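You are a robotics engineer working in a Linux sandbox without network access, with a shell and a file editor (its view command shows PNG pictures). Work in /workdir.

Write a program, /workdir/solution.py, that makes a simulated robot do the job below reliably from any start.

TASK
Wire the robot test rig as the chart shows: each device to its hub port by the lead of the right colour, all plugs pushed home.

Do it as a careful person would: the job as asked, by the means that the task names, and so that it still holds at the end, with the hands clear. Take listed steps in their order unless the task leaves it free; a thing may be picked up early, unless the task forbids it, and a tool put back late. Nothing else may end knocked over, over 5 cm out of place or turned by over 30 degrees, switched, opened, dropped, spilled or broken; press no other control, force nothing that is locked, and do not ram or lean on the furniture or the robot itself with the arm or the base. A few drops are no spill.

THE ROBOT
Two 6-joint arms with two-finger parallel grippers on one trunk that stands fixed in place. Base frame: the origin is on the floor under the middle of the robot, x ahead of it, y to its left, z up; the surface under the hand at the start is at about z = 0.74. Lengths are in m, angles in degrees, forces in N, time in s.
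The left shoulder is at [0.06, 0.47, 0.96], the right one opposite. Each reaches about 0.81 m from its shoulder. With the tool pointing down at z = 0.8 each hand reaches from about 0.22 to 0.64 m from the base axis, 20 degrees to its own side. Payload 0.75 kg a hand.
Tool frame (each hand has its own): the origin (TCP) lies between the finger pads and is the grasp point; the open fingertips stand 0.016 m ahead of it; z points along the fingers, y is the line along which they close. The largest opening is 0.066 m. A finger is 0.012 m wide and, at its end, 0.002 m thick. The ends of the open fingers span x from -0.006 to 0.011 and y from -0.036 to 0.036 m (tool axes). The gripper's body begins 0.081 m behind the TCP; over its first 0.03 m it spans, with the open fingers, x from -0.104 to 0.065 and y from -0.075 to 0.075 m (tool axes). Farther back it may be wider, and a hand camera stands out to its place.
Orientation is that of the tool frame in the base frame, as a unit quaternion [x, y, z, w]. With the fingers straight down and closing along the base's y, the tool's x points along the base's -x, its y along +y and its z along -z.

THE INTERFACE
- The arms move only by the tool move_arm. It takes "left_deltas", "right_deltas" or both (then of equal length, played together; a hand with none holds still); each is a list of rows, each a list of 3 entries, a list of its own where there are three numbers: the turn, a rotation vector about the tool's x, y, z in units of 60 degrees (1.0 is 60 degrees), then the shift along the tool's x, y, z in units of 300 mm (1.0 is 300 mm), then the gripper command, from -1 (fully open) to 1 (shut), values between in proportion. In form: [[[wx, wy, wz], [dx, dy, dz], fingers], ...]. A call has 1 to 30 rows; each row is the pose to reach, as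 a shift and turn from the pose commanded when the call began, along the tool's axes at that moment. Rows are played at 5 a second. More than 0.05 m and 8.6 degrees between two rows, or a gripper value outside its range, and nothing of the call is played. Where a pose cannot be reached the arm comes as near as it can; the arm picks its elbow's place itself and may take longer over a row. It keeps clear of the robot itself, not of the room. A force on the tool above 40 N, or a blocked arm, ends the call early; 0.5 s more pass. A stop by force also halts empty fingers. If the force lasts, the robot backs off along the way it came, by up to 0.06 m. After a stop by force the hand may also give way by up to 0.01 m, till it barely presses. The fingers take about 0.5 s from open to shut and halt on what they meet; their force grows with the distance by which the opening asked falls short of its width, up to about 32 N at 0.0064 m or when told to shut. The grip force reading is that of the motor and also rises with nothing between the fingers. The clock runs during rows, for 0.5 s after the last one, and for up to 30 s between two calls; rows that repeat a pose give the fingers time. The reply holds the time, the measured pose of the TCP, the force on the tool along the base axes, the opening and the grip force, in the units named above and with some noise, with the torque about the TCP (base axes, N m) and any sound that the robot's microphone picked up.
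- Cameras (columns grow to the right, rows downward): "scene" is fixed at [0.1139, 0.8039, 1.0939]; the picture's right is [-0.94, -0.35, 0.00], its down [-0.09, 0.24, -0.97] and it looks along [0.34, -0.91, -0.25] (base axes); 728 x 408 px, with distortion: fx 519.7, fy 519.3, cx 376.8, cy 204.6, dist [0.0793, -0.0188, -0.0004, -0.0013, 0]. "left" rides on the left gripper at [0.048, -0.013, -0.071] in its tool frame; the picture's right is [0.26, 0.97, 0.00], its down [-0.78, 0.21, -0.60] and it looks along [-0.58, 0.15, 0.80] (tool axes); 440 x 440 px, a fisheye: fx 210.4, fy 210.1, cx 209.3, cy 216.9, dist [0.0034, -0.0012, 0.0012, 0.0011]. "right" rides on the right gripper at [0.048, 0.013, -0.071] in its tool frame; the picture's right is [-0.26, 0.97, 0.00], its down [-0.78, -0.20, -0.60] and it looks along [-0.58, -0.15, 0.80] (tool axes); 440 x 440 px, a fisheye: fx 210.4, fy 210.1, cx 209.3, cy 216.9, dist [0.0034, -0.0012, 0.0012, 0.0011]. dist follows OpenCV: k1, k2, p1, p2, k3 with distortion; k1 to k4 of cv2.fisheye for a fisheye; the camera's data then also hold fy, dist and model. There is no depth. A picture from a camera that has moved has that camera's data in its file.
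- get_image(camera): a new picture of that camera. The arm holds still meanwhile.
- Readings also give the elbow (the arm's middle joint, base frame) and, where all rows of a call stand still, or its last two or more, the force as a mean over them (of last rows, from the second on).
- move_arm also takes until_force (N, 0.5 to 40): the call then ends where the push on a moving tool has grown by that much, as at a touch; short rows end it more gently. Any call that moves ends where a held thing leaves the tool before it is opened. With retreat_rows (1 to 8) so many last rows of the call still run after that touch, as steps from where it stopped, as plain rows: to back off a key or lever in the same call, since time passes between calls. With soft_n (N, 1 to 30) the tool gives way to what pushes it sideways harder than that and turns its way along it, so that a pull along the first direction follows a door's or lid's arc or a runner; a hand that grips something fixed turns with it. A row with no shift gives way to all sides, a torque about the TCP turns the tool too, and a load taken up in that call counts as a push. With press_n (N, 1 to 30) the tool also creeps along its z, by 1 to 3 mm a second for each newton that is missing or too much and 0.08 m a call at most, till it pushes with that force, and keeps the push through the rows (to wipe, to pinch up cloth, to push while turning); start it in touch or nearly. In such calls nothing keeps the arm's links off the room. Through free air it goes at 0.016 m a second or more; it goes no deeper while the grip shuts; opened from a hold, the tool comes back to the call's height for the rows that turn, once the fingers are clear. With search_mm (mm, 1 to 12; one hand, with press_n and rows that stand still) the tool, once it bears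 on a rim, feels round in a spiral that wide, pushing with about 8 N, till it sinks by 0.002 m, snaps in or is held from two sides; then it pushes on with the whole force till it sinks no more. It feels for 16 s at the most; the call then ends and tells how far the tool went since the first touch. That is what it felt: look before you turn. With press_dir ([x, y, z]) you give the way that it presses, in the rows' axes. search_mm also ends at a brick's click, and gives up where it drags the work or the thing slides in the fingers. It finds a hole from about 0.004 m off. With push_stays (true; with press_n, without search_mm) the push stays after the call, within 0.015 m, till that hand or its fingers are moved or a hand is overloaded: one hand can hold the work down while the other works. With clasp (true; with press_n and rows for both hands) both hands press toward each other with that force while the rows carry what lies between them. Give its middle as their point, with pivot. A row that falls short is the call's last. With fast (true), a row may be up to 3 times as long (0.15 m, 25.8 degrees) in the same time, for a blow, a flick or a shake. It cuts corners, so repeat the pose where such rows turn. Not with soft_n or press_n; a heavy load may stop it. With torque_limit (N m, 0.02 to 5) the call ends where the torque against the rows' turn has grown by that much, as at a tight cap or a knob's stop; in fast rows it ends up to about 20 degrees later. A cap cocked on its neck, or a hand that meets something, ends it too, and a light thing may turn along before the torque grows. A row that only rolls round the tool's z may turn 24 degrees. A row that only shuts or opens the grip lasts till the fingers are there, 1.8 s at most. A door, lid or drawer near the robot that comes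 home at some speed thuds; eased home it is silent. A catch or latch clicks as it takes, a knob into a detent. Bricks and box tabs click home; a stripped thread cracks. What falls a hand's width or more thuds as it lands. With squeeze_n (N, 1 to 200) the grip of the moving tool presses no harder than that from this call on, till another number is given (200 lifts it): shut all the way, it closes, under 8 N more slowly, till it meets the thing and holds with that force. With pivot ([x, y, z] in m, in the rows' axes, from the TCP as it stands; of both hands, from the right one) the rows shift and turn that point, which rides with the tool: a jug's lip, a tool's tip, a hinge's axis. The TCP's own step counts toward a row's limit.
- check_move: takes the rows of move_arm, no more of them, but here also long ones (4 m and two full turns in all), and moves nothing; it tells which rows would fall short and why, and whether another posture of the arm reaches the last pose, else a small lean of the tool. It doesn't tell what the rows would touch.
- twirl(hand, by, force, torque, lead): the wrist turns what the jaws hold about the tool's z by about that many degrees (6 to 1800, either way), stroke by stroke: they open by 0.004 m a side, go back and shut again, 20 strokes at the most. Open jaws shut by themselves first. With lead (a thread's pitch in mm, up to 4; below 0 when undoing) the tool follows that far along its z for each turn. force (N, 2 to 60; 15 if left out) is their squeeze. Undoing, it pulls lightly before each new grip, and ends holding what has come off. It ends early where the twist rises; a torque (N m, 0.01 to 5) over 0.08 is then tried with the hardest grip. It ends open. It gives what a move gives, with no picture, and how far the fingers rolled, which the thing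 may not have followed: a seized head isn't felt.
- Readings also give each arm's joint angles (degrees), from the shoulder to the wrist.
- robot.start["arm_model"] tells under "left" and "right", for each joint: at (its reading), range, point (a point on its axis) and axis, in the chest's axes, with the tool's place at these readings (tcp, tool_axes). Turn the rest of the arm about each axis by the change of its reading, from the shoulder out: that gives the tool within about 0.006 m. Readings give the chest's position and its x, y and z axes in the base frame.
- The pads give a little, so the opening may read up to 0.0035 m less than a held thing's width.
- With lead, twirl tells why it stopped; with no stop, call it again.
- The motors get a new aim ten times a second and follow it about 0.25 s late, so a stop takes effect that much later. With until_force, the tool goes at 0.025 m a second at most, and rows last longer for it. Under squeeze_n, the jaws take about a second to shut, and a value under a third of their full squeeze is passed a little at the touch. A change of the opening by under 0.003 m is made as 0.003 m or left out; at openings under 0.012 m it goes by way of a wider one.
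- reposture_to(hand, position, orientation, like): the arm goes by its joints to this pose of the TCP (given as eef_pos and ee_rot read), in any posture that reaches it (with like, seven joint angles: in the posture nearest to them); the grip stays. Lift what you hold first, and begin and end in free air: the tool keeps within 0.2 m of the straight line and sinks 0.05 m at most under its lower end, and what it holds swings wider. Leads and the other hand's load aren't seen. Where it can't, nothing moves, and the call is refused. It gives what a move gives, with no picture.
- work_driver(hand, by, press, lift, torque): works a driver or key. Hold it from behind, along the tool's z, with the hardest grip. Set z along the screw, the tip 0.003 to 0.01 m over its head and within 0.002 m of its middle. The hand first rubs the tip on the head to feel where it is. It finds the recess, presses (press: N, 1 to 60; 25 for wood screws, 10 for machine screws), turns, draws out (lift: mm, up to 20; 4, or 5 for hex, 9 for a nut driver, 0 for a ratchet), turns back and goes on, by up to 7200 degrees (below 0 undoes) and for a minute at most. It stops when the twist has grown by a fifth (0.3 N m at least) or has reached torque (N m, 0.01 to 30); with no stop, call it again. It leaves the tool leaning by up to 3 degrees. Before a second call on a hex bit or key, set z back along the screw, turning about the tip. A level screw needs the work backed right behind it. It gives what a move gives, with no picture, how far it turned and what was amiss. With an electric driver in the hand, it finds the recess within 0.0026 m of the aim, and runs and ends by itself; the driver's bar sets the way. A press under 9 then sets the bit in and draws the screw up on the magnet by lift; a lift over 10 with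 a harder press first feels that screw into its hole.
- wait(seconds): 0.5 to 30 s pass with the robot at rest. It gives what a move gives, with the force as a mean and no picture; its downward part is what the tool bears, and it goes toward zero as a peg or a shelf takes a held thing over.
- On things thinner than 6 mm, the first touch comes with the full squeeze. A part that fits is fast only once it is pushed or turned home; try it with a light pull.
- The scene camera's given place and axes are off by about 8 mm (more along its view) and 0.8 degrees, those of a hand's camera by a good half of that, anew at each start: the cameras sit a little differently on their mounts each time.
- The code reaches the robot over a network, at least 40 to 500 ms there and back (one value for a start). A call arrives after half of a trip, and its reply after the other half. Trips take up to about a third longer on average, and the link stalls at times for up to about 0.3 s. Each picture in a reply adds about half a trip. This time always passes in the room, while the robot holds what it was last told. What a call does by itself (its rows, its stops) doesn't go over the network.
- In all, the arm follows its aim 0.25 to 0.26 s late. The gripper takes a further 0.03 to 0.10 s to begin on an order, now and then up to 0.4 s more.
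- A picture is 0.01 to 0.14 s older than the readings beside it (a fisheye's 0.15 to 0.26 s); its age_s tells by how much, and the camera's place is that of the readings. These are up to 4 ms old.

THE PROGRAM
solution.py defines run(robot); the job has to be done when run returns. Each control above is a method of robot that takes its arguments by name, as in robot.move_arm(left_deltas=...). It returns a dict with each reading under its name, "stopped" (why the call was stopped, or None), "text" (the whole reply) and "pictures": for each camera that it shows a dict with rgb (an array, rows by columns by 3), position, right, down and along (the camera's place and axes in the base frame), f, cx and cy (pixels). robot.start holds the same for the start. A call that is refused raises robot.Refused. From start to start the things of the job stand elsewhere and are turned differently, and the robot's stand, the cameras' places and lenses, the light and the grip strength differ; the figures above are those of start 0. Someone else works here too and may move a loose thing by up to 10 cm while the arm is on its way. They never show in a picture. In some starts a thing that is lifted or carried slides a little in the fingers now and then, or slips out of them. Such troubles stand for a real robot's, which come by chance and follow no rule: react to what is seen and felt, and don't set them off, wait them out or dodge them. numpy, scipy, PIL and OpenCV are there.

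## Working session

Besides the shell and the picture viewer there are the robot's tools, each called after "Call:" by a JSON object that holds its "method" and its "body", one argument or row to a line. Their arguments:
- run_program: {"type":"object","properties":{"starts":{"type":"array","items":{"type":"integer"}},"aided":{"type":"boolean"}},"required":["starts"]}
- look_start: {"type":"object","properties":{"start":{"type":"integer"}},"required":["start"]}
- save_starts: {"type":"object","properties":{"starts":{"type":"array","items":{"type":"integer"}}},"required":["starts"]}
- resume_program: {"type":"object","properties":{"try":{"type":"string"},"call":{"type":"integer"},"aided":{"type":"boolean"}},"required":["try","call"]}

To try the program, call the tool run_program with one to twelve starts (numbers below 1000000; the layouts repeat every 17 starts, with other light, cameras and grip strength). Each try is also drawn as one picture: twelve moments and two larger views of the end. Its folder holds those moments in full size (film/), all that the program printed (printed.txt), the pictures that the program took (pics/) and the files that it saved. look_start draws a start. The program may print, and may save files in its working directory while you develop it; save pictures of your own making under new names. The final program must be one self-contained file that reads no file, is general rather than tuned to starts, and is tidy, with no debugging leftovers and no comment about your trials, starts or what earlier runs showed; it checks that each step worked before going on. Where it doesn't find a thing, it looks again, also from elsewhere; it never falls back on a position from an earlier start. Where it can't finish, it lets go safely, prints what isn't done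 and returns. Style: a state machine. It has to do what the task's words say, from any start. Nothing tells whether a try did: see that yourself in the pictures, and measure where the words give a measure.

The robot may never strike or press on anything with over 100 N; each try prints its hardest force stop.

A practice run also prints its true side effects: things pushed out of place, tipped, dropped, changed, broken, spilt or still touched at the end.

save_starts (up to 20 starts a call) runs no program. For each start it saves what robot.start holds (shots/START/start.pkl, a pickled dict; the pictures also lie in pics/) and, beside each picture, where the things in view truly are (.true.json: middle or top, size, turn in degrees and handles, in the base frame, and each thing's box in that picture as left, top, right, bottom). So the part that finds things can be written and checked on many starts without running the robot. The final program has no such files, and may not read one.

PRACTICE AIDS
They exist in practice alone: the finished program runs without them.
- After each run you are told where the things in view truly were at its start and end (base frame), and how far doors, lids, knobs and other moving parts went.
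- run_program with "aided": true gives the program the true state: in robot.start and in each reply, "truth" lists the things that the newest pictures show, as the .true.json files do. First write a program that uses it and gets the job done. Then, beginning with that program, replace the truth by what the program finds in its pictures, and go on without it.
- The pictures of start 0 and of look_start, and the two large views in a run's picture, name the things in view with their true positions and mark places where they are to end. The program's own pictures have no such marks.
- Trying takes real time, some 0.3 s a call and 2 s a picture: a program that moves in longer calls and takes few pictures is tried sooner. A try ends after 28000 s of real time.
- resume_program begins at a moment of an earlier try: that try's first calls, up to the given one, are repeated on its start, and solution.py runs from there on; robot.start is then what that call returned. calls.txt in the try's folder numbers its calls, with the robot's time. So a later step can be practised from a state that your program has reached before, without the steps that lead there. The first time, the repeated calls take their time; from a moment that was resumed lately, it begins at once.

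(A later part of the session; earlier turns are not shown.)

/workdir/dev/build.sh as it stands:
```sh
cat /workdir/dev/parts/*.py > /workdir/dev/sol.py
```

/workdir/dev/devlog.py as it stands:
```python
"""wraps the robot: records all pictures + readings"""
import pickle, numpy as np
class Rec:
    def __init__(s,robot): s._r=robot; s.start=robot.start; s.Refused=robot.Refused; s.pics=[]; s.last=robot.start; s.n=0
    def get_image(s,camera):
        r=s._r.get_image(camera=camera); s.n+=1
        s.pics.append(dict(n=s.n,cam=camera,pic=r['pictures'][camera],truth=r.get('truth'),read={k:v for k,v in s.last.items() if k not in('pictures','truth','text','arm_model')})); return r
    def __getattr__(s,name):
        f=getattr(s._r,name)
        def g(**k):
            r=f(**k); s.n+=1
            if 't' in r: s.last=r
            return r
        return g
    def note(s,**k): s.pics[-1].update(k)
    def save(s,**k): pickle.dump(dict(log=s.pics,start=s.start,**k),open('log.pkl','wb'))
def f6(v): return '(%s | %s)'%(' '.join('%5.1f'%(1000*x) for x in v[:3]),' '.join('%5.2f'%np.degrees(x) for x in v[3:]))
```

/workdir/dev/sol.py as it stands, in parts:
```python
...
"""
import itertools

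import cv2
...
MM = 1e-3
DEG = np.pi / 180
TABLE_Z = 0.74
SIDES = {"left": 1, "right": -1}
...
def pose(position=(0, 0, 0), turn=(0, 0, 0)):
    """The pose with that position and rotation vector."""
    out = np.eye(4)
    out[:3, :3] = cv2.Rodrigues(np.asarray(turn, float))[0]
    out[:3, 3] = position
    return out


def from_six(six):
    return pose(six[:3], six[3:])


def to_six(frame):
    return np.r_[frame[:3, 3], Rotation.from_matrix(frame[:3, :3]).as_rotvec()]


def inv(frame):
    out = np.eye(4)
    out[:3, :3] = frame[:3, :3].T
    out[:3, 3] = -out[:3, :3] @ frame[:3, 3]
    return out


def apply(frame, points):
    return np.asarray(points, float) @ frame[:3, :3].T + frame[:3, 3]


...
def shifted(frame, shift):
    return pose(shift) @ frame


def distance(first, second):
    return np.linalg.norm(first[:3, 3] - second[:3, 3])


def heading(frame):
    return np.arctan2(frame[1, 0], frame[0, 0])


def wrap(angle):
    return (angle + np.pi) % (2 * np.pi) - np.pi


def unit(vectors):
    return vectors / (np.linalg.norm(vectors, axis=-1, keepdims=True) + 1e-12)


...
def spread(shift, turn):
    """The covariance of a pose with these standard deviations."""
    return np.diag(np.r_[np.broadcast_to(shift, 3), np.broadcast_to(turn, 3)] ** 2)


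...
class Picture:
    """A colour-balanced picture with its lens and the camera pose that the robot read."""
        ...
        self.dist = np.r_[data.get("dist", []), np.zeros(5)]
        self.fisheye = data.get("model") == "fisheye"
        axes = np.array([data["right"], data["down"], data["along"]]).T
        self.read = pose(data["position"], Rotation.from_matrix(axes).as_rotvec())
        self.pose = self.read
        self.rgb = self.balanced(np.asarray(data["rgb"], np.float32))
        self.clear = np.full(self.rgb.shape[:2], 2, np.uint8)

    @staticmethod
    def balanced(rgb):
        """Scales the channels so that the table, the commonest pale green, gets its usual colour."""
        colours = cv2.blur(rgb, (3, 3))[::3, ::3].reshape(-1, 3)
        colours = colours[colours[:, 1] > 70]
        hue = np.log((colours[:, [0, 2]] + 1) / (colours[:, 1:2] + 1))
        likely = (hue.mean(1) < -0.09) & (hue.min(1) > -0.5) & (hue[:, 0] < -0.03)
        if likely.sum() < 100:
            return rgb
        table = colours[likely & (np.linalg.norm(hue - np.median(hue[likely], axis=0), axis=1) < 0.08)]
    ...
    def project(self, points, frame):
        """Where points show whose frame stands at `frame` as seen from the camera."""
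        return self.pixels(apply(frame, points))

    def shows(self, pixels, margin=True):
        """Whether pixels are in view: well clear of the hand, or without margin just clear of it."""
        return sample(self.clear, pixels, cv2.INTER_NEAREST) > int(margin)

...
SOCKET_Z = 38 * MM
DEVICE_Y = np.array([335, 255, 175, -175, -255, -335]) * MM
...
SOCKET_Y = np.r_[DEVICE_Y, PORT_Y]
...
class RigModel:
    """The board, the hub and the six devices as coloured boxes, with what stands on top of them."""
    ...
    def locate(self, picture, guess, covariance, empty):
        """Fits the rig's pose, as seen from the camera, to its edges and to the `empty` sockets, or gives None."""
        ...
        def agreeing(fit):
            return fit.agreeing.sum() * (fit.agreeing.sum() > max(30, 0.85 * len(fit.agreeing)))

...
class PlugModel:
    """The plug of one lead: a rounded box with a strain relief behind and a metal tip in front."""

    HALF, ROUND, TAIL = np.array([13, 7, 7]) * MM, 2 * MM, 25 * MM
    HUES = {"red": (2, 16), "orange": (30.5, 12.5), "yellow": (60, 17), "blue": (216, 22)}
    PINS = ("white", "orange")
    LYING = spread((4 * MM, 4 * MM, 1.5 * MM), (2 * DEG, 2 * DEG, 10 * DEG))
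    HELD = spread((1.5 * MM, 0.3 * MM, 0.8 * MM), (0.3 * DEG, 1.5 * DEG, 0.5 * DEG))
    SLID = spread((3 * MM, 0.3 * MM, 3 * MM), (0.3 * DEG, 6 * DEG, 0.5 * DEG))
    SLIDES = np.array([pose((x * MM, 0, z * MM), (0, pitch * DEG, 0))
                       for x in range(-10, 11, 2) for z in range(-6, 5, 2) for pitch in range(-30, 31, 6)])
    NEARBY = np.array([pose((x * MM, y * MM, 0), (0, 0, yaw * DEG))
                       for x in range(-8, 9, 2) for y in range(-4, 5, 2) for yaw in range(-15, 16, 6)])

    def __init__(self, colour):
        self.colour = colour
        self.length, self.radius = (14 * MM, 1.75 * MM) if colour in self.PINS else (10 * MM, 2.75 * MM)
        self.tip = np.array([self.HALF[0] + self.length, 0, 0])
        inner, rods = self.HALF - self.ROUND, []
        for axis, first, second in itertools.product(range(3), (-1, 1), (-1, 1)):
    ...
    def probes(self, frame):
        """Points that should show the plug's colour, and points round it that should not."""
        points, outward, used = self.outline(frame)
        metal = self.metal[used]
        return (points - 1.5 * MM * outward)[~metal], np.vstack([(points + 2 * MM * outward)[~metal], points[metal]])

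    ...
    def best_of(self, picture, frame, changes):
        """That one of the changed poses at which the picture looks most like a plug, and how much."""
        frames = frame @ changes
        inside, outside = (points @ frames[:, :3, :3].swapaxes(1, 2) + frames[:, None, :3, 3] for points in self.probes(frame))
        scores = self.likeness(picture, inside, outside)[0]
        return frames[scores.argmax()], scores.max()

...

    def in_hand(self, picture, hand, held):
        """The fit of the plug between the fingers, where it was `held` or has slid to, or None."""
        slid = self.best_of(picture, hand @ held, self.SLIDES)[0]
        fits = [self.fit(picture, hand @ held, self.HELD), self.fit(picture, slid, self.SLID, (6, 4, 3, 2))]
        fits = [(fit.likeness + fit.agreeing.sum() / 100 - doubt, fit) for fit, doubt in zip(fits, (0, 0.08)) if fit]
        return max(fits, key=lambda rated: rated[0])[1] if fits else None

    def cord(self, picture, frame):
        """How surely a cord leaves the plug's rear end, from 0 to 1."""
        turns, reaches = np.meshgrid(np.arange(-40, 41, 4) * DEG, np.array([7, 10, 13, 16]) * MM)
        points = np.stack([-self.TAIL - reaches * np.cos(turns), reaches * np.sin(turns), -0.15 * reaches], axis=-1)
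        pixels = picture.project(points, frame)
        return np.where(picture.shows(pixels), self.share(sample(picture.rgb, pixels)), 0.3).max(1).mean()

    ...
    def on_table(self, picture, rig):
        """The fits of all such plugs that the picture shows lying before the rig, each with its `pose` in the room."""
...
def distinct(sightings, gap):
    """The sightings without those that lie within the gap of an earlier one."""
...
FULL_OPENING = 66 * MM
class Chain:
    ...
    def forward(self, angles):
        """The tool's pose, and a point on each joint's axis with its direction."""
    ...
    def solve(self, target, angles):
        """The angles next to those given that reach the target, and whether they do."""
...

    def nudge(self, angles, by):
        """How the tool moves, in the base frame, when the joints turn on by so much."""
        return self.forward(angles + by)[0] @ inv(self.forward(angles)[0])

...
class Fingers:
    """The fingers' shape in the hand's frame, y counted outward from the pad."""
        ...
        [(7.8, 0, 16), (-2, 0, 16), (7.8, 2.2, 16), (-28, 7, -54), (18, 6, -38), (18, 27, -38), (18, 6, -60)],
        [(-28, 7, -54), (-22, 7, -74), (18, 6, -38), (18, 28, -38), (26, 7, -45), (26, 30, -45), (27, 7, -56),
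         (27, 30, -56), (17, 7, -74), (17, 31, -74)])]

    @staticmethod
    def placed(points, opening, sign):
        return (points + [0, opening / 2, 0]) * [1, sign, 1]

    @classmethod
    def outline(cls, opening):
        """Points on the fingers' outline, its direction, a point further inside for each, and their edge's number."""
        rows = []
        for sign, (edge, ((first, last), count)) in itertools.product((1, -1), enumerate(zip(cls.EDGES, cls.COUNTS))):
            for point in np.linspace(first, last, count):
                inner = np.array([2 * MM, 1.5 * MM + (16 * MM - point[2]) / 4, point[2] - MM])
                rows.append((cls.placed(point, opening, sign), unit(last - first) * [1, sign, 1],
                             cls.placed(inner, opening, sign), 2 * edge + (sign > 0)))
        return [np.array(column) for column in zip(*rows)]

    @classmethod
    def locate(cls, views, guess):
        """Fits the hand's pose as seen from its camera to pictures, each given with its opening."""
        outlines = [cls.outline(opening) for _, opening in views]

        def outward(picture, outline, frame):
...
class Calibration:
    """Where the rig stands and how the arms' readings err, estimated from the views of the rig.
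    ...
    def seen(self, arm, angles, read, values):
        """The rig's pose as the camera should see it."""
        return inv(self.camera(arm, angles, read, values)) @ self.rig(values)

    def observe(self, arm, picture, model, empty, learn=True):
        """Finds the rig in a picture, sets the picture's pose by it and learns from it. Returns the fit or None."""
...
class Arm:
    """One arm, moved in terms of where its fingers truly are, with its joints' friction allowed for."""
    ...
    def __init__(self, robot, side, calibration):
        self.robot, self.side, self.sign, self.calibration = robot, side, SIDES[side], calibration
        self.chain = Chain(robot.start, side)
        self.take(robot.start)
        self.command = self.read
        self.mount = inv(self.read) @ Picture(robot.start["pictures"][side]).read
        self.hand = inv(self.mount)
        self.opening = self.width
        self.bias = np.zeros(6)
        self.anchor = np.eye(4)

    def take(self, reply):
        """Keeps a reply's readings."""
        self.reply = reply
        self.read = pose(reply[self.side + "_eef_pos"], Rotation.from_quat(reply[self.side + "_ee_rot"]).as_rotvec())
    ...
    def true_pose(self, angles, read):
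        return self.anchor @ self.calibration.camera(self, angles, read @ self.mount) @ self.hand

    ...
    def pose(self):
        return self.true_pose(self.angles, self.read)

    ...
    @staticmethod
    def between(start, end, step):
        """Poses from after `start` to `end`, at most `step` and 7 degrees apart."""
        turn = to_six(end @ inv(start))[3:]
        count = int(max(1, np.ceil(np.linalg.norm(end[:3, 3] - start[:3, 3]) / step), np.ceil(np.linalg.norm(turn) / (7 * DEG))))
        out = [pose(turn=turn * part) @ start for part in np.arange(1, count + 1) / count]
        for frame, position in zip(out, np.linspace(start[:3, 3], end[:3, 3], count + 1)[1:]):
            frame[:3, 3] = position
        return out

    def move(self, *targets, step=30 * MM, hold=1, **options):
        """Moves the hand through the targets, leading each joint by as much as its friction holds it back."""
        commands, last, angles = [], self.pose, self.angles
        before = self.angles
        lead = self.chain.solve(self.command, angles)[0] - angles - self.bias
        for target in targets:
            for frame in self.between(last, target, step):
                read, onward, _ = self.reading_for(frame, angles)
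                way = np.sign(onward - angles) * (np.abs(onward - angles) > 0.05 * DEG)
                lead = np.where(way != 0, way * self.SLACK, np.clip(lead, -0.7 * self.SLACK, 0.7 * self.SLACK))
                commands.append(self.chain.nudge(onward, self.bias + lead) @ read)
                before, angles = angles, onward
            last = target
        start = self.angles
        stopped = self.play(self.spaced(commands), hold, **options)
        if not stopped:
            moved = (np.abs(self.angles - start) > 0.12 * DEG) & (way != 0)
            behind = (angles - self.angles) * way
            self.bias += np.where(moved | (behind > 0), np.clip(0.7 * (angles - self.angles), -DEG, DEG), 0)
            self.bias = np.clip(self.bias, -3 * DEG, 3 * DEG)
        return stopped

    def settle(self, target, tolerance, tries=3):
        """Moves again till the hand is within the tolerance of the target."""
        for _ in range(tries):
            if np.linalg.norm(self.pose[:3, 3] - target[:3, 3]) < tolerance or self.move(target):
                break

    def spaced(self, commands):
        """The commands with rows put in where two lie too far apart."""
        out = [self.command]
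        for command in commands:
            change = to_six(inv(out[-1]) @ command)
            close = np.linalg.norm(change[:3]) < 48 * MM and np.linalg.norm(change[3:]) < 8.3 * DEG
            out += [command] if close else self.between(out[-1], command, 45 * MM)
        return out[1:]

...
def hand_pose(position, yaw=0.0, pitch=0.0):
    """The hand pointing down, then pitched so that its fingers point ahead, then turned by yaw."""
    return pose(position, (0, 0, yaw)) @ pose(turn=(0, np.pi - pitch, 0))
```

View /workdir/v/a.png

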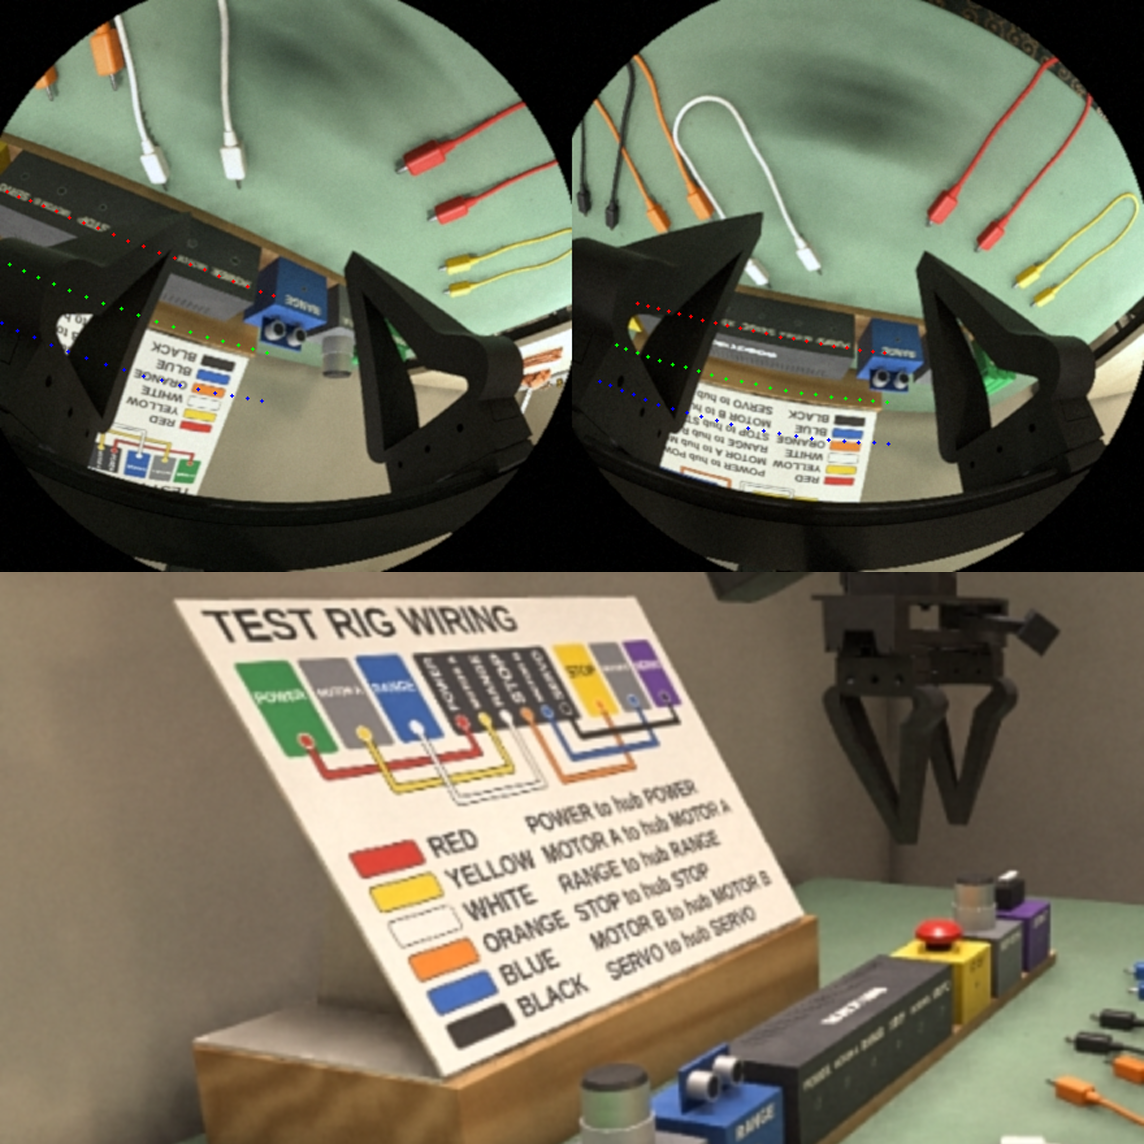

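```bash
cd /workdir/dev; python - <<'EOF'
s=open('parts/b_zplug.py').read()
a=s.index('    def in_hand('); b=s.index('    def cord(')
s=s[:a]+s[b:]
a=s.index('    HELD = '); b=s.index('    NEARBY =')
s=s[:a]+'''    HELD = spread((2 * MM, 0.3 * MM, 0.5 * MM), (0.3 * DEG, 0.7 * DEG, 0.4 * DEG))
    SEATED = spread((3 * MM, 0.7 * MM, 0.5 * MM), (8 * DEG, 1 * DEG, 1 * DEG))
'''+s[b:]
s=s.replace("LYING = spread((4 * MM, 4 * MM, 1.5 * MM), (2 * DEG, 2 * DEG, 10 * DEG))","LYING = spread((4 * MM, 4 * MM, 0.5 * MM), (1.5 * DEG, 1.5 * DEG, 10 * DEG))")
open('parts/b_zplug.py','w').write(s)
s=open('parts/c_arm.py').read()
s=s.replace('''    def nudge(self''','''    def ease(self, angles):
        """How far the joints are from their limits, from a stretched elbow and from a straight wrist."""
        return min((angles - self.range[:, 0]).min(), (self.range[:, 1] - angles).min(), angles[2] - 25 * DEG, angles[4] - 4 * DEG)

    def nudge(self''')
s=s.replace('''    @classmethod
    def outline(cls, opening):''','''    @classmethod
    def hull(cls, opening):
        """Points all over the fingers, the gripper's body and the camera."""
        solids = [cls.placed(solid, opening, sign) for solid in cls.SOLIDS for sign in (1, -1)]
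        solids += [np.array(list(itertools.product(*sides))) * MM for sides in cls.BLOCKS]
        return np.vstack([np.linspace(*pair, 9) for solid in solids for pair in itertools.combinations(solid, 2)])

    @classmethod
    def outline(cls, opening):''')
s=s.replace('''    @staticmethod
    def placed(''','''    BLOCKS = [((-104, 65), (-75, 75), (-81, -111)), ((30, 70), (-32, 32), (-62, -95))]

    @staticmethod
    def placed(''')
a=s.index('    def settle(');b=s.index('    def spaced(')
s=s[:a]+'''    def reach(self, targets, angles):
        """The joint angles after going through the targets from `angles`, and the least ease on the way."""
        last, least = self.chain.forward(angles)[0], np.inf
        for target in targets:
            read = target @ inv(self.true_pose(angles, last)) @ last
            for frame in self.between(last, read, 80 * MM, 25 * DEG):
                angles, reached = self.chain.solve(frame, angles)
                least = min(least, self.chain.ease(angles) if reached else -np.inf)
                if least < 0:
                    return angles, least
            last = read
        return angles, least

'''+s[b:]
s=s.replace('''    def between(start, end, step):
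        """Poses from after `start` to `end`, at most `step` and 7 degrees apart."""''','''    def between(start, end, step, angle=7 * DEG):
        """Poses from after `start` to `end`, at most `step` and `angle` apart."""''').replace("np.linalg.norm(turn) / (7 * DEG)","np.linalg.norm(turn) / angle")
s=s.replace('''        commands, last, angles = [], self.pose, self.angles
        before = self.angles
''','''        commands, last, angles = [], self.pose, self.angles
''').replace("before, angles = angles, onward","angles = onward")
open('parts/c_arm.py','w').write(s)
EOF
cat > parts/d_job.py <<'EOF'


def grip_on_plug(pitch, lift=1.5 * MM, along=-3 * MM):
    """The hand's pose in the frame of a plug that it holds, the fingertips `lift` above the plug's underside."""
    height = lift - PlugModel.HALF[2] + 7.8 * MM * np.sin(pitch) + 16 * MM * np.cos(pitch)
    return hand_pose((along, 0, height), 0, pitch)


# ---------------------------------------------------------------------------------- the job

WIRING = {"red": 0, "yellow": 1, "white": 2, "orange": 3, "blue": 4, "black": 5}
STRADDLE, LET_GO = 28 * MM, 22 * MM
UP = np.array([0, 0, 1.0])


@dataclass
class Plan:
    """How a plug is to be taken and plugged in."""
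    arm: Arm
    grip: np.ndarray
    roll: float
    cost: float


class Job:
    """The state machine: each state is a method that returns the next one."""

    TRAVEL_Z = TABLE_Z + 0.09
    CHART = np.array([[0.1, -0.22, 0, 0.3, 0.22, 0.35]])

    def __init__(self, robot):
        self.robot, self.model = robot, RigModel()
        self.calibration = Calibration(self.model.search([Picture(data) for data in robot.start["pictures"].values()]))
        self.arms = [Arm(robot, side, self.calibration) for side in SIDES]
        self.plugs = {colour: PlugModel(colour) for colour in WIRING}
        self.loose = {colour: [] for colour in WIRING}
        self.filled, self.tries = set(), collections.Counter()
        self.arm = self.plug = self.socket = self.target = self.plan = self.held = None

    def run(self):
        state = self.survey
        while state:
            state = state()

    # ------------------------------------------------------------------------------ what is where

    @property
    def rig(self):
        return self.calibration.rig()

    def open_sockets(self, colour):
        return [socket for socket in (WIRING[colour], WIRING[colour] + len(DEVICE_Y)) if socket not in self.filled]

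    def seat(self, socket, roll=0.0):
        """The pose of a plug that is home in the socket."""
        return self.rig @ pose((-PlugModel.HALF[0], SOCKET_Y[socket], SOCKET_Z), (roll, 0, 0))

    def flat(self, plug):
        """The plug's pose, set flat on the table."""
        return pose((plug[0, 3], plug[1, 3], self.rig[2, 3] + PlugModel.HALF[2]), (0, 0, heading(plug)))

    def look(self, colours=(), anchor=False):
        """Takes a picture with the working arm, and notes the rig and the loose plugs of these colours."""
        arm = self.arm
        picture = arm.look()
        picture.rig = self.calibration.observe(arm, picture, self.model, set(range(len(SOCKET_Y))) - self.filled, not anchor)
        camera = self.calibration.camera(arm, picture.angles, picture.read)
        arm.anchor = picture.pose @ inv(camera) if anchor else np.eye(4)
        picture.pose = arm.anchor @ camera
        for colour in colours:
            self.note(picture, colour)
        return picture

    def note(self, picture, colour):
        """Brings the list of that colour's loose plugs up to date with a picture."""
        plug, camera = self.plugs[colour], inv(picture.pose)
        seated = [apply(camera, self.seat(socket)[:3, 3]) for socket in self.filled if socket % len(DEVICE_Y) == WIRING[colour]]
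        picture.found = [fit for fit in plug.on_table(picture, self.rig)
                         if all(np.linalg.norm(np.cross(unit(fit.frame[:3, 3]), place)) > 10 * MM for place in seated)]
        kept = [old for old in self.loose[colour] if not plug.missing(picture, camera @ old.pose)]
        self.loose[colour] = distinct(sorted(picture.found + kept, key=lambda fit: -fit.quality), 14 * MM)

    def pending(self):
        return [colour for colour in WIRING if self.open_sockets(colour)]

    # ------------------------------------------------------------------------------ ways to move

    def clear_of_rig(self, hand, opening):
        """Whether the hand at that pose keeps clear of the rig, the chart and the table."""
        points = apply(inv(self.rig) @ hand, Fingers.hull(opening))[:, None]
        boxes = np.vstack([self.model.BOXES, self.model.TOPPINGS, self.CHART])
        return not ((points > boxes[:, :3] - 3 * MM) & (points < boxes[:, 3:] + 3 * MM)).all(-1).any() and points[..., 2].min() > 0

    def use(self, arm):
        """Makes this the working arm, with the other one parked."""
        if arm is not self.arm:
            for other in self.arms:
                if other is not arm:
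                    self.arm = other
                    self.travel(other.park)
            self.arm = arm

    def travel(self, target):
        """Takes the empty hand to the target, above everything on the table."""
        start = self.arm.pose
        height = max(self.TRAVEL_Z, min(start[2, 3], target[2, 3]))
        raised = [shifted(end, UP * max(0, height - end[2, 3])) for end in (start, target)]
        way = [*raised, target]
        if self.arm.reach(way, self.arm.angles)[1] < 0:
            way[1:1] = [hand_pose((raised[0][:3, 3] + raised[1][:3, 3]) / 2)]
        self.arm.move(*way, hold=2)

    def best_plan(self, plug, socket):
        """The easiest way to take a plug that lies at this pose to the socket, or None."""
        plans = []
        for arm, pitch in itertools.product(self.arms, np.array([15, 20, 10, 25, 30, 35]) * DEG):
            grip = grip_on_plug(pitch)
            hand = self.flat(plug) @ grip
            angles, ease = arm.reach([shifted(hand, UP * 0.06), hand], arm.rest)
            if ease < 0 or not self.clear_of_rig(hand, STRADDLE):
                continue
            for roll in -arm.sign * np.arange(0, 31, 5) * DEG:
                home = self.seat(socket, roll) @ grip
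                least = min(ease, arm.reach([shifted(hand, UP * 0.06), shifted(home, (-0.03, 0, 0.03)), shifted(home, (0.012, 0, 0))], angles)[1])
                if least > 0 and self.clear_of_rig(home, LET_GO):
                    cost = abs(pitch - 16 * DEG) + abs(roll) + 3 * max(0, 14 * DEG - least) + 5 * DEG * (arm is not self.arm)
                    plans.append(Plan(arm, grip, roll, cost))
                    if least > 14 * DEG:
                        break
        return min(plans, key=lambda plan: plan.cost, default=None)

    # ------------------------------------------------------------------------------ the states

    def survey(self):
        """Each hand finds its own fingers, then views the rig and the leads from several poses."""
        for arm in self.arms:
            self.use(arm)
            self.travel(hand_pose((0.32, arm.sign * 0.3, 0.86)))
            views = []
            for opening in (20 * MM, FULL_OPENING):
                arm.grip(opening, 3)
                views.append((arm.look(), arm.width))
            arm.hand = Fingers.locate(views, arm.hand).frame
            pictures = []
            for back, aside, height, yaw, pitch in ((100, 270, 140, 0, 20), (100, 160, 140, -25, 25), (100, 70, 120, 20, 25),
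                                                    (70, 130, 90, 0, 20), (70, 300, 90, 10, 15), (110, 370, 150, 0, 0),
                                                    (120, 220, 150, 0, 0), (130, 70, 150, 0, 5)):
                x, y = self.rig[:2, 3]
                place = (x - back * MM, arm.sign * max(arm.sign * y + aside * MM, 0.04), TABLE_Z + height * MM)
                arm.move(hand_pose(place, arm.sign * yaw * DEG, pitch * DEG), hold=3)
                pictures.append(self.look())
            for picture, colour in itertools.product(pictures[-3:], WIRING):
                self.note(picture, colour)
        return self.choose

    def choose(self):
        """Picks the next plug and its socket, and plans the way."""
        colours = [colour for colour in self.pending() if self.tries[colour] < 8]
        if not colours:
            return self.finish
        colour = min(colours, key=lambda colour: (len(self.open_sockets(colour)), ORDER.index(colour)))
        self.plug, sockets = self.plugs[colour], sorted(self.open_sockets(colour), key=lambda socket: SOCKET_Y[socket])
        self.tries[colour] += 1
        lying = sorted(self.loose[colour][:len(sockets)], key=lambda fit: fit.pose[1, 3])
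        if not lying:
            return self.search
        self.target, self.socket = max(((fit.pose, socket) for fit, socket in zip(lying, sockets)),
                                       key=lambda pair: abs(pair[0][1, 3] - self.seat(pair[1])[1, 3]))
        return self.approach

    def search(self):
        """Looks over the table, from its lead's side on, till the wanted plug is seen."""
        colour, middle = self.plug.colour, self.seat(WIRING[self.plug.colour])[1, 3]
        for back, y in itertools.product((0.09, 0.2), sorted(np.arange(-0.45, 0.46, 0.15), key=lambda y: abs(y - middle))):
            self.use(self.arms[int(y < 0)])
            self.arm.opening = FULL_OPENING
            self.travel(hand_pose((self.rig[0, 3] - back, y, TABLE_Z + 0.14)))
            self.look(self.pending())
            if self.loose[colour]:
                break
        return self.choose

    def approach(self):
        """Hovers over the plug till a picture shows it lying where the hand is aimed."""
        for _ in range(4):
            self.plan = self.best_plan(self.target, self.socket)
            if self.plan is None:
                print("no plan")
                return self.choose
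            self.use(self.plan.arm)
            self.arm.opening = STRADDLE + 8 * MM
            hover = shifted(self.flat(self.target) @ self.plan.grip, UP * 0.045)
            if distance(self.arm.pose, hover) < 0.03:
                self.arm.move(hover, hold=2)
            else:
                self.travel(hover)
            found = self.look([self.plug.colour]).found
            found = [fit.pose for fit in found if distance(fit.pose, self.target) < 0.035]
            if not found:
                self.loose[self.plug.colour] = [fit for fit in self.loose[self.plug.colour] if distance(fit.pose, self.target) > 0.02]
                return self.choose
            aimed, self.target = self.target, min(found, key=lambda plug: distance(plug, self.target))
            if distance(aimed, self.target) < 8 * MM and abs(wrap(heading(aimed) - heading(self.target))) < 12 * DEG:
                return self.grasp
        return self.choose

    def grasp(self):
        """Lowers the fingers round the plug, shuts them and lifts it."""
        arm, hand = self.arm, self.flat(self.target) @ self.plan.grip
        arm.opening = STRADDLE
        for height in (20, 9, 3, 0):
            arm.move(shifted(hand, UP * height * MM), step=10 * MM)
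        arm.grip(0, 3)
        offset = to_six(self.plan.grip @ inv(arm.pose) @ self.flat(self.target)) * [1, 0, 1, 0, 1, 0]
        self.held = inv(self.plan.grip) @ from_six(offset)
        self.loose[self.plug.colour] = [fit for fit in self.loose[self.plug.colour] if distance(fit.pose, self.target) > 0.014]
        for fit in itertools.chain(*self.loose.values()):
            fit.quality *= 0.3
        if not self.holding():
            return self.withdraw
        arm.move(shifted(arm.pose, UP * 0.05), step=15 * MM, hold=2)
        return self.carry if self.check_hold(self.look()) else self.set_down

    def holding(self):
        return 11.5 * MM < self.arm.width < 14.5 * MM

    def check_hold(self, picture):
        """Measures how the plug sits in the fingers. Returns whether it is still fit to be plugged in."""
        fit = self.plug.fit(picture, self.arm.hand @ self.held, PlugModel.HELD, (8, 5, 3, 2)) if self.holding() else None
        if fit:
            self.held = inv(self.arm.hand) @ fit.frame
        return fit is not None

    def aim(self, depth, rise=0.0):
        """The hand's pose that puts the plug's tip so deep into the socket, and `rise` above its middle."""
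        return shifted(self.seat(self.socket, self.plan.roll) @ pose((depth - self.plug.length, 0, rise)), (0, 0, 0)) @ inv(self.held)

    def tip(self):
        """Where the plug's tip is, from the socket's mouth."""
        return apply(inv(self.seat(self.socket, self.plan.roll)) @ self.arm.pose @ self.held, self.plug.tip) - [PlugModel.HALF[0], 0, 0]

    def carry(self):
        """Brings the plug before its socket."""
        self.arm.move(shifted(self.aim(-0.03), UP * 0.025), self.aim(-0.016), step=20 * MM, hold=2)
        return self.enter if self.check_hold(self.look(anchor=True)) else self.set_down

    def enter(self):
        """Feels for the socket's mouth with a light push, at the aim first and then above and below it."""
        arm = self.arm
        for rise in np.array([0, 2.5, -2.5, 0, 5, -5]) * MM:
            for _ in range(4):
                for depth in (-10, -6, -2.5):
                    arm.move(self.aim(depth * MM, rise), step=4 * MM, hold=2)
                if np.linalg.norm(self.tip()[1:] - [0, rise]) < 1.3 * MM:
                    break
                arm.move(self.aim(-14 * MM, rise), step=6 * MM)
            way = 6.5 * MM - self.tip()[0]
            arm.play([shifted(arm.command, self.rig[:3, 0] * part * way) for part in (0.25, 0.5, 0.75, 1)], 2)
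            if self.tip()[0] > 2.2 * MM:
                return self.push
            arm.move(self.aim(-15 * MM, rise), step=6 * MM, hold=2)
            if not self.check_hold(self.look(anchor=True)):
                break
        return self.set_down

    def push(self):
        """Pushes harder step by step till the plug snaps home."""
        arm = self.arm
        for _ in range(8):
            stopped = arm.play([shifted(arm.command, self.rig[:3, 0] * step * MM) for step in (1.5, 3)], 1)
            if "snap" in str(arm.reply.get("heard")):
                self.filled.add(self.socket)
                return self.release
            if stopped:
                break
        arm.move(self.aim(-15 * MM), step=5 * MM, hold=2)
        return self.enter if self.tries[self.plug.colour] < 0 else self.set_down

    def release(self):
        """Takes the push off, lets the plug go and backs away."""
        arm = self.arm
        arm.play([arm.read], 1)
        arm.grip(LET_GO, 2)
        arm.move(arm.pose @ pose((0, 0, -0.04)), step=10 * MM)
        arm.opening = FULL_OPENING
        place = self.seat(self.socket)[:3, 3]
        self.travel(hand_pose((place[0] - 0.07, place[1], TABLE_Z + 0.13), 0, 10 * DEG))
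        self.look(self.pending())
        return self.choose

    def set_down(self):
        """Lays the plug on the table again."""
        arm = self.arm
        if self.holding():
            plug = self.flat(arm.pose @ self.held)
            plug[0, 3] = min(plug[0, 3], self.rig[0, 3] - 0.08)
            arm.move(shifted(plug @ inv(self.held), UP * 0.04), shifted(plug @ inv(self.held), UP * 2 * MM), step=12 * MM)
        return self.withdraw

    def withdraw(self):
        """Opens the fingers, rises and looks again."""
        arm = self.arm
        arm.grip(STRADDLE, 2)
        arm.move(shifted(arm.pose, UP * max(0.01, self.TRAVEL_Z - arm.pose[2, 3])), step=15 * MM, hold=2)
        arm.grip(FULL_OPENING, 1)
        self.look(self.pending())
        return self.choose

    def finish(self):
        """Parks the working arm and tells what is not done."""
        self.travel(self.arm.park)
        for colour in self.pending():
            print(f"Not done: the {colour} lead is not plugged in at both ends.")


ORDER = ["white", "yellow", "red", "orange", "blue", "black"]


def run(robot):
    Job(robot).run()
EOF
python - <<'EOF'
s=open('/workdir/dev/parts/a_geometry.py').read()
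s=s.replace("import itertools\n","import collections\nimport itertools\nfrom dataclasses import dataclass\n")
open('/workdir/dev/parts/a_geometry.py','w').write(s)
s=open('/workdir/dev/parts/c_arm.py').read()
s=s.replace('''        self.anchor = np.eye(4)

    def take''','''        self.anchor = np.eye(4)
        self.park = hand_pose((0.3, self.sign * 0.42, 0.96))
        self.rest = self.chain.solve(hand_pose((0.36, self.sign * 0.25, 0.86)), self.angles)[0]

    def take''')
open('/workdir/dev/parts/c_arm.py','w').write(s)
s=open('/workdir/dev/parts/b_zplug.py').read()
s=s.replace('''    def cord(self''','''    def missing(self, picture, frame):
        """Whether the picture shows the place of a plug at that pose well, and no such plug there."""
        shown = picture.shows(picture.project(self.probes(frame)[0], frame)).all()
        return shown and np.linalg.norm(frame[:3, 3]) < 0.28 and self.best_of(picture, frame, self.NEARBY)[1] < 0.3

    def cord(self''')
open('/workdir/dev/parts/b_zplug.py','w').write(s)
EOF
sh build.sh
cat > devjob.py <<'EOF'
"""debug wrapper: logs states, moves and pictures"""
import sol, time, pickle, traceback
from sol import *
from devlog import *
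np.set_printoptions(precision=1,suppress=True,linewidth=200)
MOVES=[]
_play=Arm.play
def play(s,commands,hold=0,**o):
    q0=s.angles; c0=s.command; r=_play(s,commands,hold,**o); J=JOB[0] if JOB else None
    MOVES.append(dict(side=s.side,state=J and J.state,q0=q0,q=s.angles,c0=c0,cmd=commands[-1],read=s.read,pose=s.pose,n=len(commands),hold=hold,force=s.force,torque=np.array(s.reply[s.side+'_torque']),bias=s.bias.copy(),width=s.width,call=J and J.robot.n,t=s.reply['t']))
    if r or s.reply.get('heard'): print('    !',J.robot.n,r,s.reply.get('heard'),s.force)
    if J and J.state in VERBOSE and J.held is not None and J.state in('enter','push'): print('      tip',J.tip()*1000,s.force,round(s.width*1000,1))
    return r
Arm.play=play
_move=Arm.move
def move(s,*T,**o):
    r=_move(s,*T,**o); MOVES[-1]['target']=T[-1]; e=(s.pose[:3,3]-T[-1][:3,3])*1000
    if np.linalg.norm(e)>10 or JOB[0].state in VERBOSE and JOB[0].state=='grasp': print('      off',e,np.degrees(s.angles).round())
    return r
Arm.move=move
JOB=[]; VERBOSE=['push']
class Dev(Job):
    state=''
    def run(s):
        JOB[:]=[s]; state=s.survey
        while state:
            s.state=state.__name__; n=s.robot.n; state=state()
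            x=''
            if s.state=='choose' and s.target is not None: x='%s -> %s at %s %.0f'%(s.plug.colour,s.socket,s.target[:2,3]*1000,np.degrees(heading(s.target)))
            if s.state=='approach' and s.plan: x='%s pitch %.0f roll %.0f cost %.0f at %s %.0f'%(s.plan.arm.side,np.degrees(np.arcsin(s.plan.grip[0,2])),np.degrees(s.plan.roll),np.degrees(s.plan.cost),s.target[:2,3]*1000,np.degrees(heading(s.target)))
            if s.state=='enter': x=str(s.tip()*1000)
            if s.state=='survey': x=str(s.rig[:3,3]*1000)+str({c:len(v) for c,v in s.loose.items()})
            print('%s [c%d-%d p%d] %s'%(s.state,n,s.robot.n,len(s.robot.pics)-1,x))
    def look(s,*a,**k):
        p=super().look(*a,**k); s.robot.note(pose=p.pose,hand=s.arm.hand,tag=s.state,rig=s.rig,width=s.arm.width,filled=set(s.filled),colour=s.plug and s.plug.colour,target=s.target,socket=s.socket,held=s.held,rigfit=p.rig and int(p.rig.agreeing.sum()))
        if not p.rig and s.state in('carry','enter','survey'): print('    no rig fit',len(s.robot.pics)-1)
        return p
    def check_hold(s,p,*a,**k):
        h=s.held; r=super().check_hold(p,*a,**k); s.robot.note(plug=s.arm.hand@s.held)
        print('    hold',r,f6(to_six(s.plan.grip@h)),'->',f6(to_six(s.plan.grip@s.held)),round(s.arm.width*1000,1)); return r
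def run(robot,cls=Dev):
    robot=Rec(robot); t=time.time(); j=cls(robot)
    try: j.run()
    finally: print('filled',sorted(j.filled),'real %.0f s'%(time.time()-t)); robot.save(moves=MOVES)
EOF
cat > ../solution.py <<'EOF'
import sys; sys.path.insert(0,'/workdir/dev')
from devjob import *
VERBOSE[:]=['push','enter','grasp']
EOF
python -c "import devjob"
```

```text
(no output)
```

Call:
{"method": "run_program", "body": {
  "starts": [0],
  "aided": true
}}

```text
start 0: the program ran to its end; ended at 2181 s after 1416 calls; force stops 16, the hardest at 40 N; side effects: none; picture: runs/014_start0/film.png
truly, at the start (base frame, m): red lead middle [0.261, 0.168, 0.744]; red plug middle [0.342, 0.242, 0.747], turned -62.0 degrees; red plug middle [0.367, 0.186, 0.747], turned -65.0 degrees; yellow lead middle [0.331, 0.235, 0.743]; yellow plug middle [0.414, 0.305, 0.747], turned -66.0 degrees; yellow plug middle [0.439, 0.249, 0.747], turned -67.0 degrees; white lead middle [0.261, 0.042, 0.744]; white plug middle [0.345, 0.111, 0.747], turned -66.0 degrees; white plug middle [0.372, 0.056, 0.747], turned -70.0 degrees; orange lead middle [0.261, -0.036, 0.743]; orange plug middle [0.371, -0.054, 0.747], turned -116.0 degrees; orange plug middle [0.344, -0.11, 0.747], turned -116.0 degrees; blue lead middle [0.284, -0.368, 0.743]; blue plug middle [0.374, -0.307, 0.747], turned -73.0 degrees; blue plug middle [0.393, -0.367, 0.747], turned -73.0 degrees; black lead middle [0.28, -0.184, 0.743]
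truly, at the end (base frame, m): red lead middle [0.391, 0.217, 0.759]; red plug middle [0.474, 0.335, 0.777], turned -89.0 degrees; red plug middle [0.475, 0.1, 0.778], turned -90.0 degrees; yellow lead middle [0.366, 0.18, 0.751]; yellow plug middle [0.474, 0.254, 0.778], turned -89.0 degrees; yellow plug middle [0.432, 0.052, 0.749], turned -129.0 degrees; white lead middle [0.317, 0.087, 0.743]; white plug middle [0.42, 0.169, 0.747], turned -62.0 degrees; white plug middle [0.415, 0.014, 0.747], turned -106.0 degrees; orange lead middle [0.34, -0.154, 0.744]; orange plug middle [0.401, -0.038, 0.747], turned -39.0 degrees; orange plug middle [0.461, -0.18, 0.747], turned -81.0 degrees; blue lead middle [0.382, -0.156, 0.763]; blue plug middle [0.475, -0.06, 0.778], turned -90.0 degrees; blue plug middle [0.475, -0.255, 0.778], turned -91.0 degrees; black lead middle [0.364, -0.247, 0.748]
old True (  0.4   0.1   0.5 | -0.34 -0.03  0.84) -> (  0.3   0.0   0.6 | -0.39 -0.32  0.81) 12.8
      tip [-9.9  0.4 -0.5] [-2.  -0.9 -2. ] 12.8
      tip [-5.   0.8  4.9] [-4.4 -5.6  0.5] 12.8
      tip [-3.3  0.2  0.9] [-6.1 -5.5  0.7] 12.8
      tip [ 2.6  0.8 -0.4] [-12.3  -9.6   2.7] 12.8
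enter [c1363-1385 p188] [ 2.6  0.8 -0.4]
      tip [ 3.1  1.  -0.4] [-17.  -13.3   5.6] 12.8
      tip [ 3.1  0.9 -0.6] [-21.  -16.5   6.9] 13.0
      tip [ 5.3  1.2 -0.8] [-17.6 -12.7   5.6] 13.0
      tip [ 6.3  1.5 -1.3] [-25.1 -19.7   9.8] 13.0
    ! 1390 None snap [-23.3 -18.7   7.7]
      tip [10.1  1.1 -1.7] [-23.3 -18.7   7.7] 13.0
push [c1385-1390 p188] 
release [c1390-1395 p189] 
choose [c1395-1395 p189] black -> 5 at [ 389.6 -213.9] -3
approach [c1395-1397 p190] right pitch 15 roll 0 cost 1 at [ 389.6 -213.9] -3
choose [c1397-1397 p190] black -> 5 at [ 392.  -140.1] 1
approach [c1397-1401 p192] right pitch 15 roll 0 cost 1 at [ 386.9 -140.3] 3
      off [ 1.  -0.4  3.6] [ 49.  32. 102. -17.  39.  62.]
      off [-0.5 -0.3  0.9] [ 49.  33. 102. -19.  38.  64.]
      off [ 0.3  0.3 -0.3] [ 49.  35. 102. -19.  37.  64.]
      off [-0.4 -0.5 -0.6] [ 49.  35. 102. -19.  37.  64.]
      off [-2.  -1.4 -3.4] [ 49.  29. 102. -16.  44.  60.]
    hold True (  0.0   0.0   0.6 |  0.00 -0.00  0.00) -> (  4.8   0.2   1.0 |  0.02 -0.17 -0.21) 13.0
grasp [c1401-1408 p193] 
    hold False (  4.8   0.2   1.0 |  0.02 -0.17 -0.21) -> (  4.8   0.2   1.0 |  0.02 -0.17 -0.21) 13.0
carry [c1408-1410 p194] 
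set_down [c1410-1411 p194] 
withdraw [c1411-1415 p195] 
choose [c1415-1415 p195] black -> 11 at [ 372.9 -144.7] -156
no plan
approach [c1415-1415 p195] 
choose [c1415-1415 p195] black -> 11 at [ 372.9 -144.7] -156
no plan
approach [c1415-1415 p195] 
choose [c1415-1415 p195] black -> 11 at [ 372.9 -144.7] -156
no plan
approach [c1415-1415 p195] 
choose [c1415-1415 p195] black -> 11 at [ 372.9 -144.7] -156
no plan
approach [c1415-1415 p195] 
choose [c1415-1415 p195] black -> 11 at [ 372.9 -144.7] -156
no plan
approach [c1415-1415 p195] 
choose [c1415-1415 p195] black -> 11 at [ 372.9 -144.7] -156
no plan
approach [c1415-1415 p195] 
choose [c1415-1415 p195] black -> 11 at [ 372.9 -144.7] -156
Not done: the yellow lead is not plugged in at both ends.
Not done: the white lead is not plugged in at both ends.
Not done: the orange lead is not plugged in at both ends.
Not done: the black lead is not plugged in at both ends.
finish [c1415-1416 p195] 
filled [0, 1, 4, 6, 10] real 1127 s
```

```bash
cd /workdir; grep -v "^      " runs/014_start0/printed.txt | cut -c1-130 | head -42; echo; grep -n "" runs/014_start0/printed.txt | sed -n '10,60p' | cut -c1-110
```

```text
survey [c0-44 p19] [492.5   4.7 739.6]{'red': 2, 'yellow': 2, 'white': 2, 'orange': 2, 'blue': 2, 'black': 2}
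choose [c44-44 p19] white -> 2 at [341.6 111.8] 26
approach [c44-47 p20] left pitch 15 roll 0 cost 6 at [346.3 115.2] 27
    hold True (  0.1   0.0   0.1 |  0.00  0.27  0.00) -> (  1.4   0.4   0.3 |  0.04  0.55 -0.44) 12.8
grasp [c47-54 p21] 
    hold True (  1.4   0.4   0.3 |  0.04  0.55 -0.44) -> (  1.9   0.4   0.3 |  0.06  1.08 -1.02) 12.8
carry [c54-56 p22] 
enter [c56-64 p22] [ 4.6 -0.  -0.6]
    ! 72 stopped in row 2 (left hand): the force on the tool passed its limit at 40 N (the readings are from after the stop); the 
push [c64-73 p22] 
set_down [c73-74 p22] 
withdraw [c74-78 p23] 
choose [c78-78 p23] white -> 8 at [385.2  58.1] -31
approach [c78-80 p24] left pitch 20 roll -5 cost 9 at [385.9  58.2] -32
    hold True ( -0.1   0.0   0.2 |  0.00 -0.04  0.00) -> (  0.2   0.4   0.6 | -0.02  0.80 -0.78) 12.8
grasp [c80-87 p25] 
    hold True (  0.2   0.4   0.6 | -0.02  0.80 -0.78) -> ( -0.4   0.2   0.7 |  0.02  0.69 -1.01) 12.8
carry [c87-89 p26] 
enter [c89-93 p26] [ 2.7 -0.3 -0.5]
    ! 99 stopped in row 3 (left hand): the force on the tool passed its limit at 40 N (the readings are from after the stop); the 
push [c93-100 p26] 
set_down [c100-101 p26] 
withdraw [c101-105 p27] 
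choose [c105-105 p27] white -> 8 at [417.2  18. ] -10
approach [c105-107 p28] left pitch 20 roll -5 cost 9 at [416.9  18.4] -9
    hold True ( -0.2   0.0  -0.3 |  0.00 -0.21  0.00) -> (  1.1   0.3   0.3 |  0.15 -0.12 -0.71) 12.8
grasp [c107-114 p29] 
    hold True (  1.1   0.3   0.3 |  0.15 -0.12 -0.71) -> (  0.8   0.2   0.8 |  0.12  0.28 -1.17) 12.8
carry [c114-116 p30] 
    hold True (  0.8   0.2   0.8 |  0.12  0.28 -1.17) -> (  0.2   0.0   1.2 |  0.08  0.35 -1.23) 12.8
    hold True (  0.2   0.0   1.2 |  0.08  0.35 -1.23) -> ( -0.7  -0.0   1.5 |  0.15 -0.21 -1.25) 12.8
    hold True ( -0.7  -0.0   1.5 |  0.15 -0.21 -1.25) -> ( -0.4  -0.0   1.5 |  0.20 -0.34 -1.18) 12.8
    hold True ( -0.4  -0.0   1.5 |  0.20 -0.34 -1.18) -> ( -0.1   0.0   1.4 |  0.16  0.06 -1.36) 12.8
    hold True ( -0.1   0.0   1.4 |  0.16  0.06 -1.36) -> ( -1.1  -0.0   1.7 |  0.23 -0.50 -1.55) 12.8
    hold True ( -1.1  -0.0   1.7 |  0.23 -0.50 -1.55) -> ( -0.7  -0.2   1.7 |  0.21 -0.69 -1.09) 12.8
enter [c116-217 p36] [-14.5  -1.1  -7. ]
set_down [c217-218 p36] 
withdraw [c218-222 p37] 
choose [c222-222 p37] white -> 2 at [413.8 171.7] 33
approach [c222-224 p38] left pitch 15 roll 0 cost 1 at [412.8 171. ] 34
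    hold True (  1.2   0.0   0.1 |  0.00 -0.31  0.00) -> (  3.1   0.1   0.3 |  0.06 -0.38  0.12) 12.8
grasp [c224-231 p39] 

10:grasp [c47-54 p21] 
11:    hold True (  1.4   0.4   0.3 |  0.04  0.55 -0.44) -> (  1.9   0.4   0.3 |  0.06  1.08 -1.02) 12.8
12:carry [c54-56 p22] 
13:      tip [-9.9 -0.1  0.9] [-3.7  3.6  1.3] 12.8
14:      tip [-5.4 -0.4  0.3] [-4.4  3.3  1.9] 12.8
15:      tip [-3.4 -0.4 -1.3] [-5.1  3.1  1.7] 12.8
16:      tip [-15.8   0.3  -2.6] [ 3.5 -3.4 -1.6] 12.8
17:      tip [-10.2   0.1   1.8] [-4.3  3.1  0.3] 12.8
18:      tip [-6.4 -0.4  0.4] [-3.9  4.   1. ] 12.8
19:      tip [-2.2  0.6  0.3] [-4.1  2.8  1.6] 12.8
20:      tip [ 4.6 -0.  -0.6] [-8.9  5.3  3.5] 12.8
21:enter [c56-64 p22] [ 4.6 -0.  -0.6]
22:      tip [ 6.3 -0.  -0.5] [-11.6   6.4   5.4] 12.8
23:      tip [ 9.2 -0.1 -0.4] [-10.7   7.1   3.2] 12.8
24:      tip [ 9.7  0.  -0.6] [-16.3   8.9   8. ] 12.8
25:      tip [10.  -0.2 -1.1] [-19.3  10.    8.8] 12.8
26:      tip [10.4 -0.1 -1.4] [-22.9  11.9  10.4] 12.8
27:      tip [11.  -0.1 -2.8] [-28.5  13.7  13.3] 13.0
28:      tip [11.2 -0.2 -3.3] [-32.8  15.9  16.1] 13.0
29:    ! 72 stopped in row 2 (left hand): the force on the tool passed its limit at 40 N (the readings are fro
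30:      tip [11.1  0.2 -3.4] [-2.9  2.3  6.9] 13.0
31:      tip [-14.9  -0.9  -2.8] [ 5.  -4.2 -2.3] 12.8
32:push [c64-73 p22] 
33:set_down [c73-74 p22] 
34:withdraw [c74-78 p23] 
35:choose [c78-78 p23] white -> 8 at [385.2  58.1] -31
36:approach [c78-80 p24] left pitch 20 roll -5 cost 9 at [385.9  58.2] -32
37:      off [ 1.  -2.9  2.1] [ 55.  38.  92. -14.  31.  34.]
38:      off [ 0.6 -0.1  1. ] [ 55.  39.  93. -15.  30.  34.]
39:      off [ 0.4  0.  -0.2] [ 55.  40.  93. -15.  29.  35.]
40:      off [ 0.3  0.3 -0.1] [ 55.  40.  93. -16.  29.  35.]
41:      off [-0.8  1.6 -6.3] [ 55.  35.  93. -13.  35.  32.]
42:    hold True ( -0.1   0.0   0.2 |  0.00 -0.04  0.00) -> (  0.2   0.4   0.6 | -0.02  0.80 -0.78) 12.8
43:grasp [c80-87 p25] 
44:    hold True (  0.2   0.4   0.6 | -0.02  0.80 -0.78) -> ( -0.4   0.2   0.7 |  0.02  0.69 -1.01) 12.8
45:carry [c87-89 p26] 
46:      tip [-10.2   0.5   1.7] [-4.1  4.6  0.9] 12.8
47:      tip [-6.4  1.7 -0.2] [-4.9  6.1  1.3] 12.8
48:      tip [-2.9 -0.3  0.9] [-5.7  6.1  0.3] 12.8
49:      tip [ 2.7 -0.3 -0.5] [-13.7  12.1   5. ] 12.8
50:enter [c89-93 p26] [ 2.7 -0.3 -0.5]
51:      tip [ 2.8 -0.4 -0.6] [-13.7  14.7   5. ] 12.8
52:      tip [ 8.2 -0.2 -0.6] [-12.   11.5   3.7] 12.8
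53:      tip [ 9.2 -0.2 -0.7] [-18.5  17.1   7.6] 12.8
54:      tip [ 9.6 -0.4 -1.2] [-22.   20.3   9.9] 13.0
55:      tip [ 9.5 -0.8 -1.5] [-24.9  22.4  11. ] 13.0
56:    ! 99 stopped in row 3 (left hand): the force on the tool passed its limit at 40 N (the readings are fro
57:      tip [ 9.5 -0.8 -2.1] [-3.8  3.7  4. ] 13.0
58:      tip [-13.8  -0.4  -6.3] [ 6.1 -7.3 -2.1] 12.8
59:push [c93-100 p26] 
60:set_down [c100-101 p26] 
```

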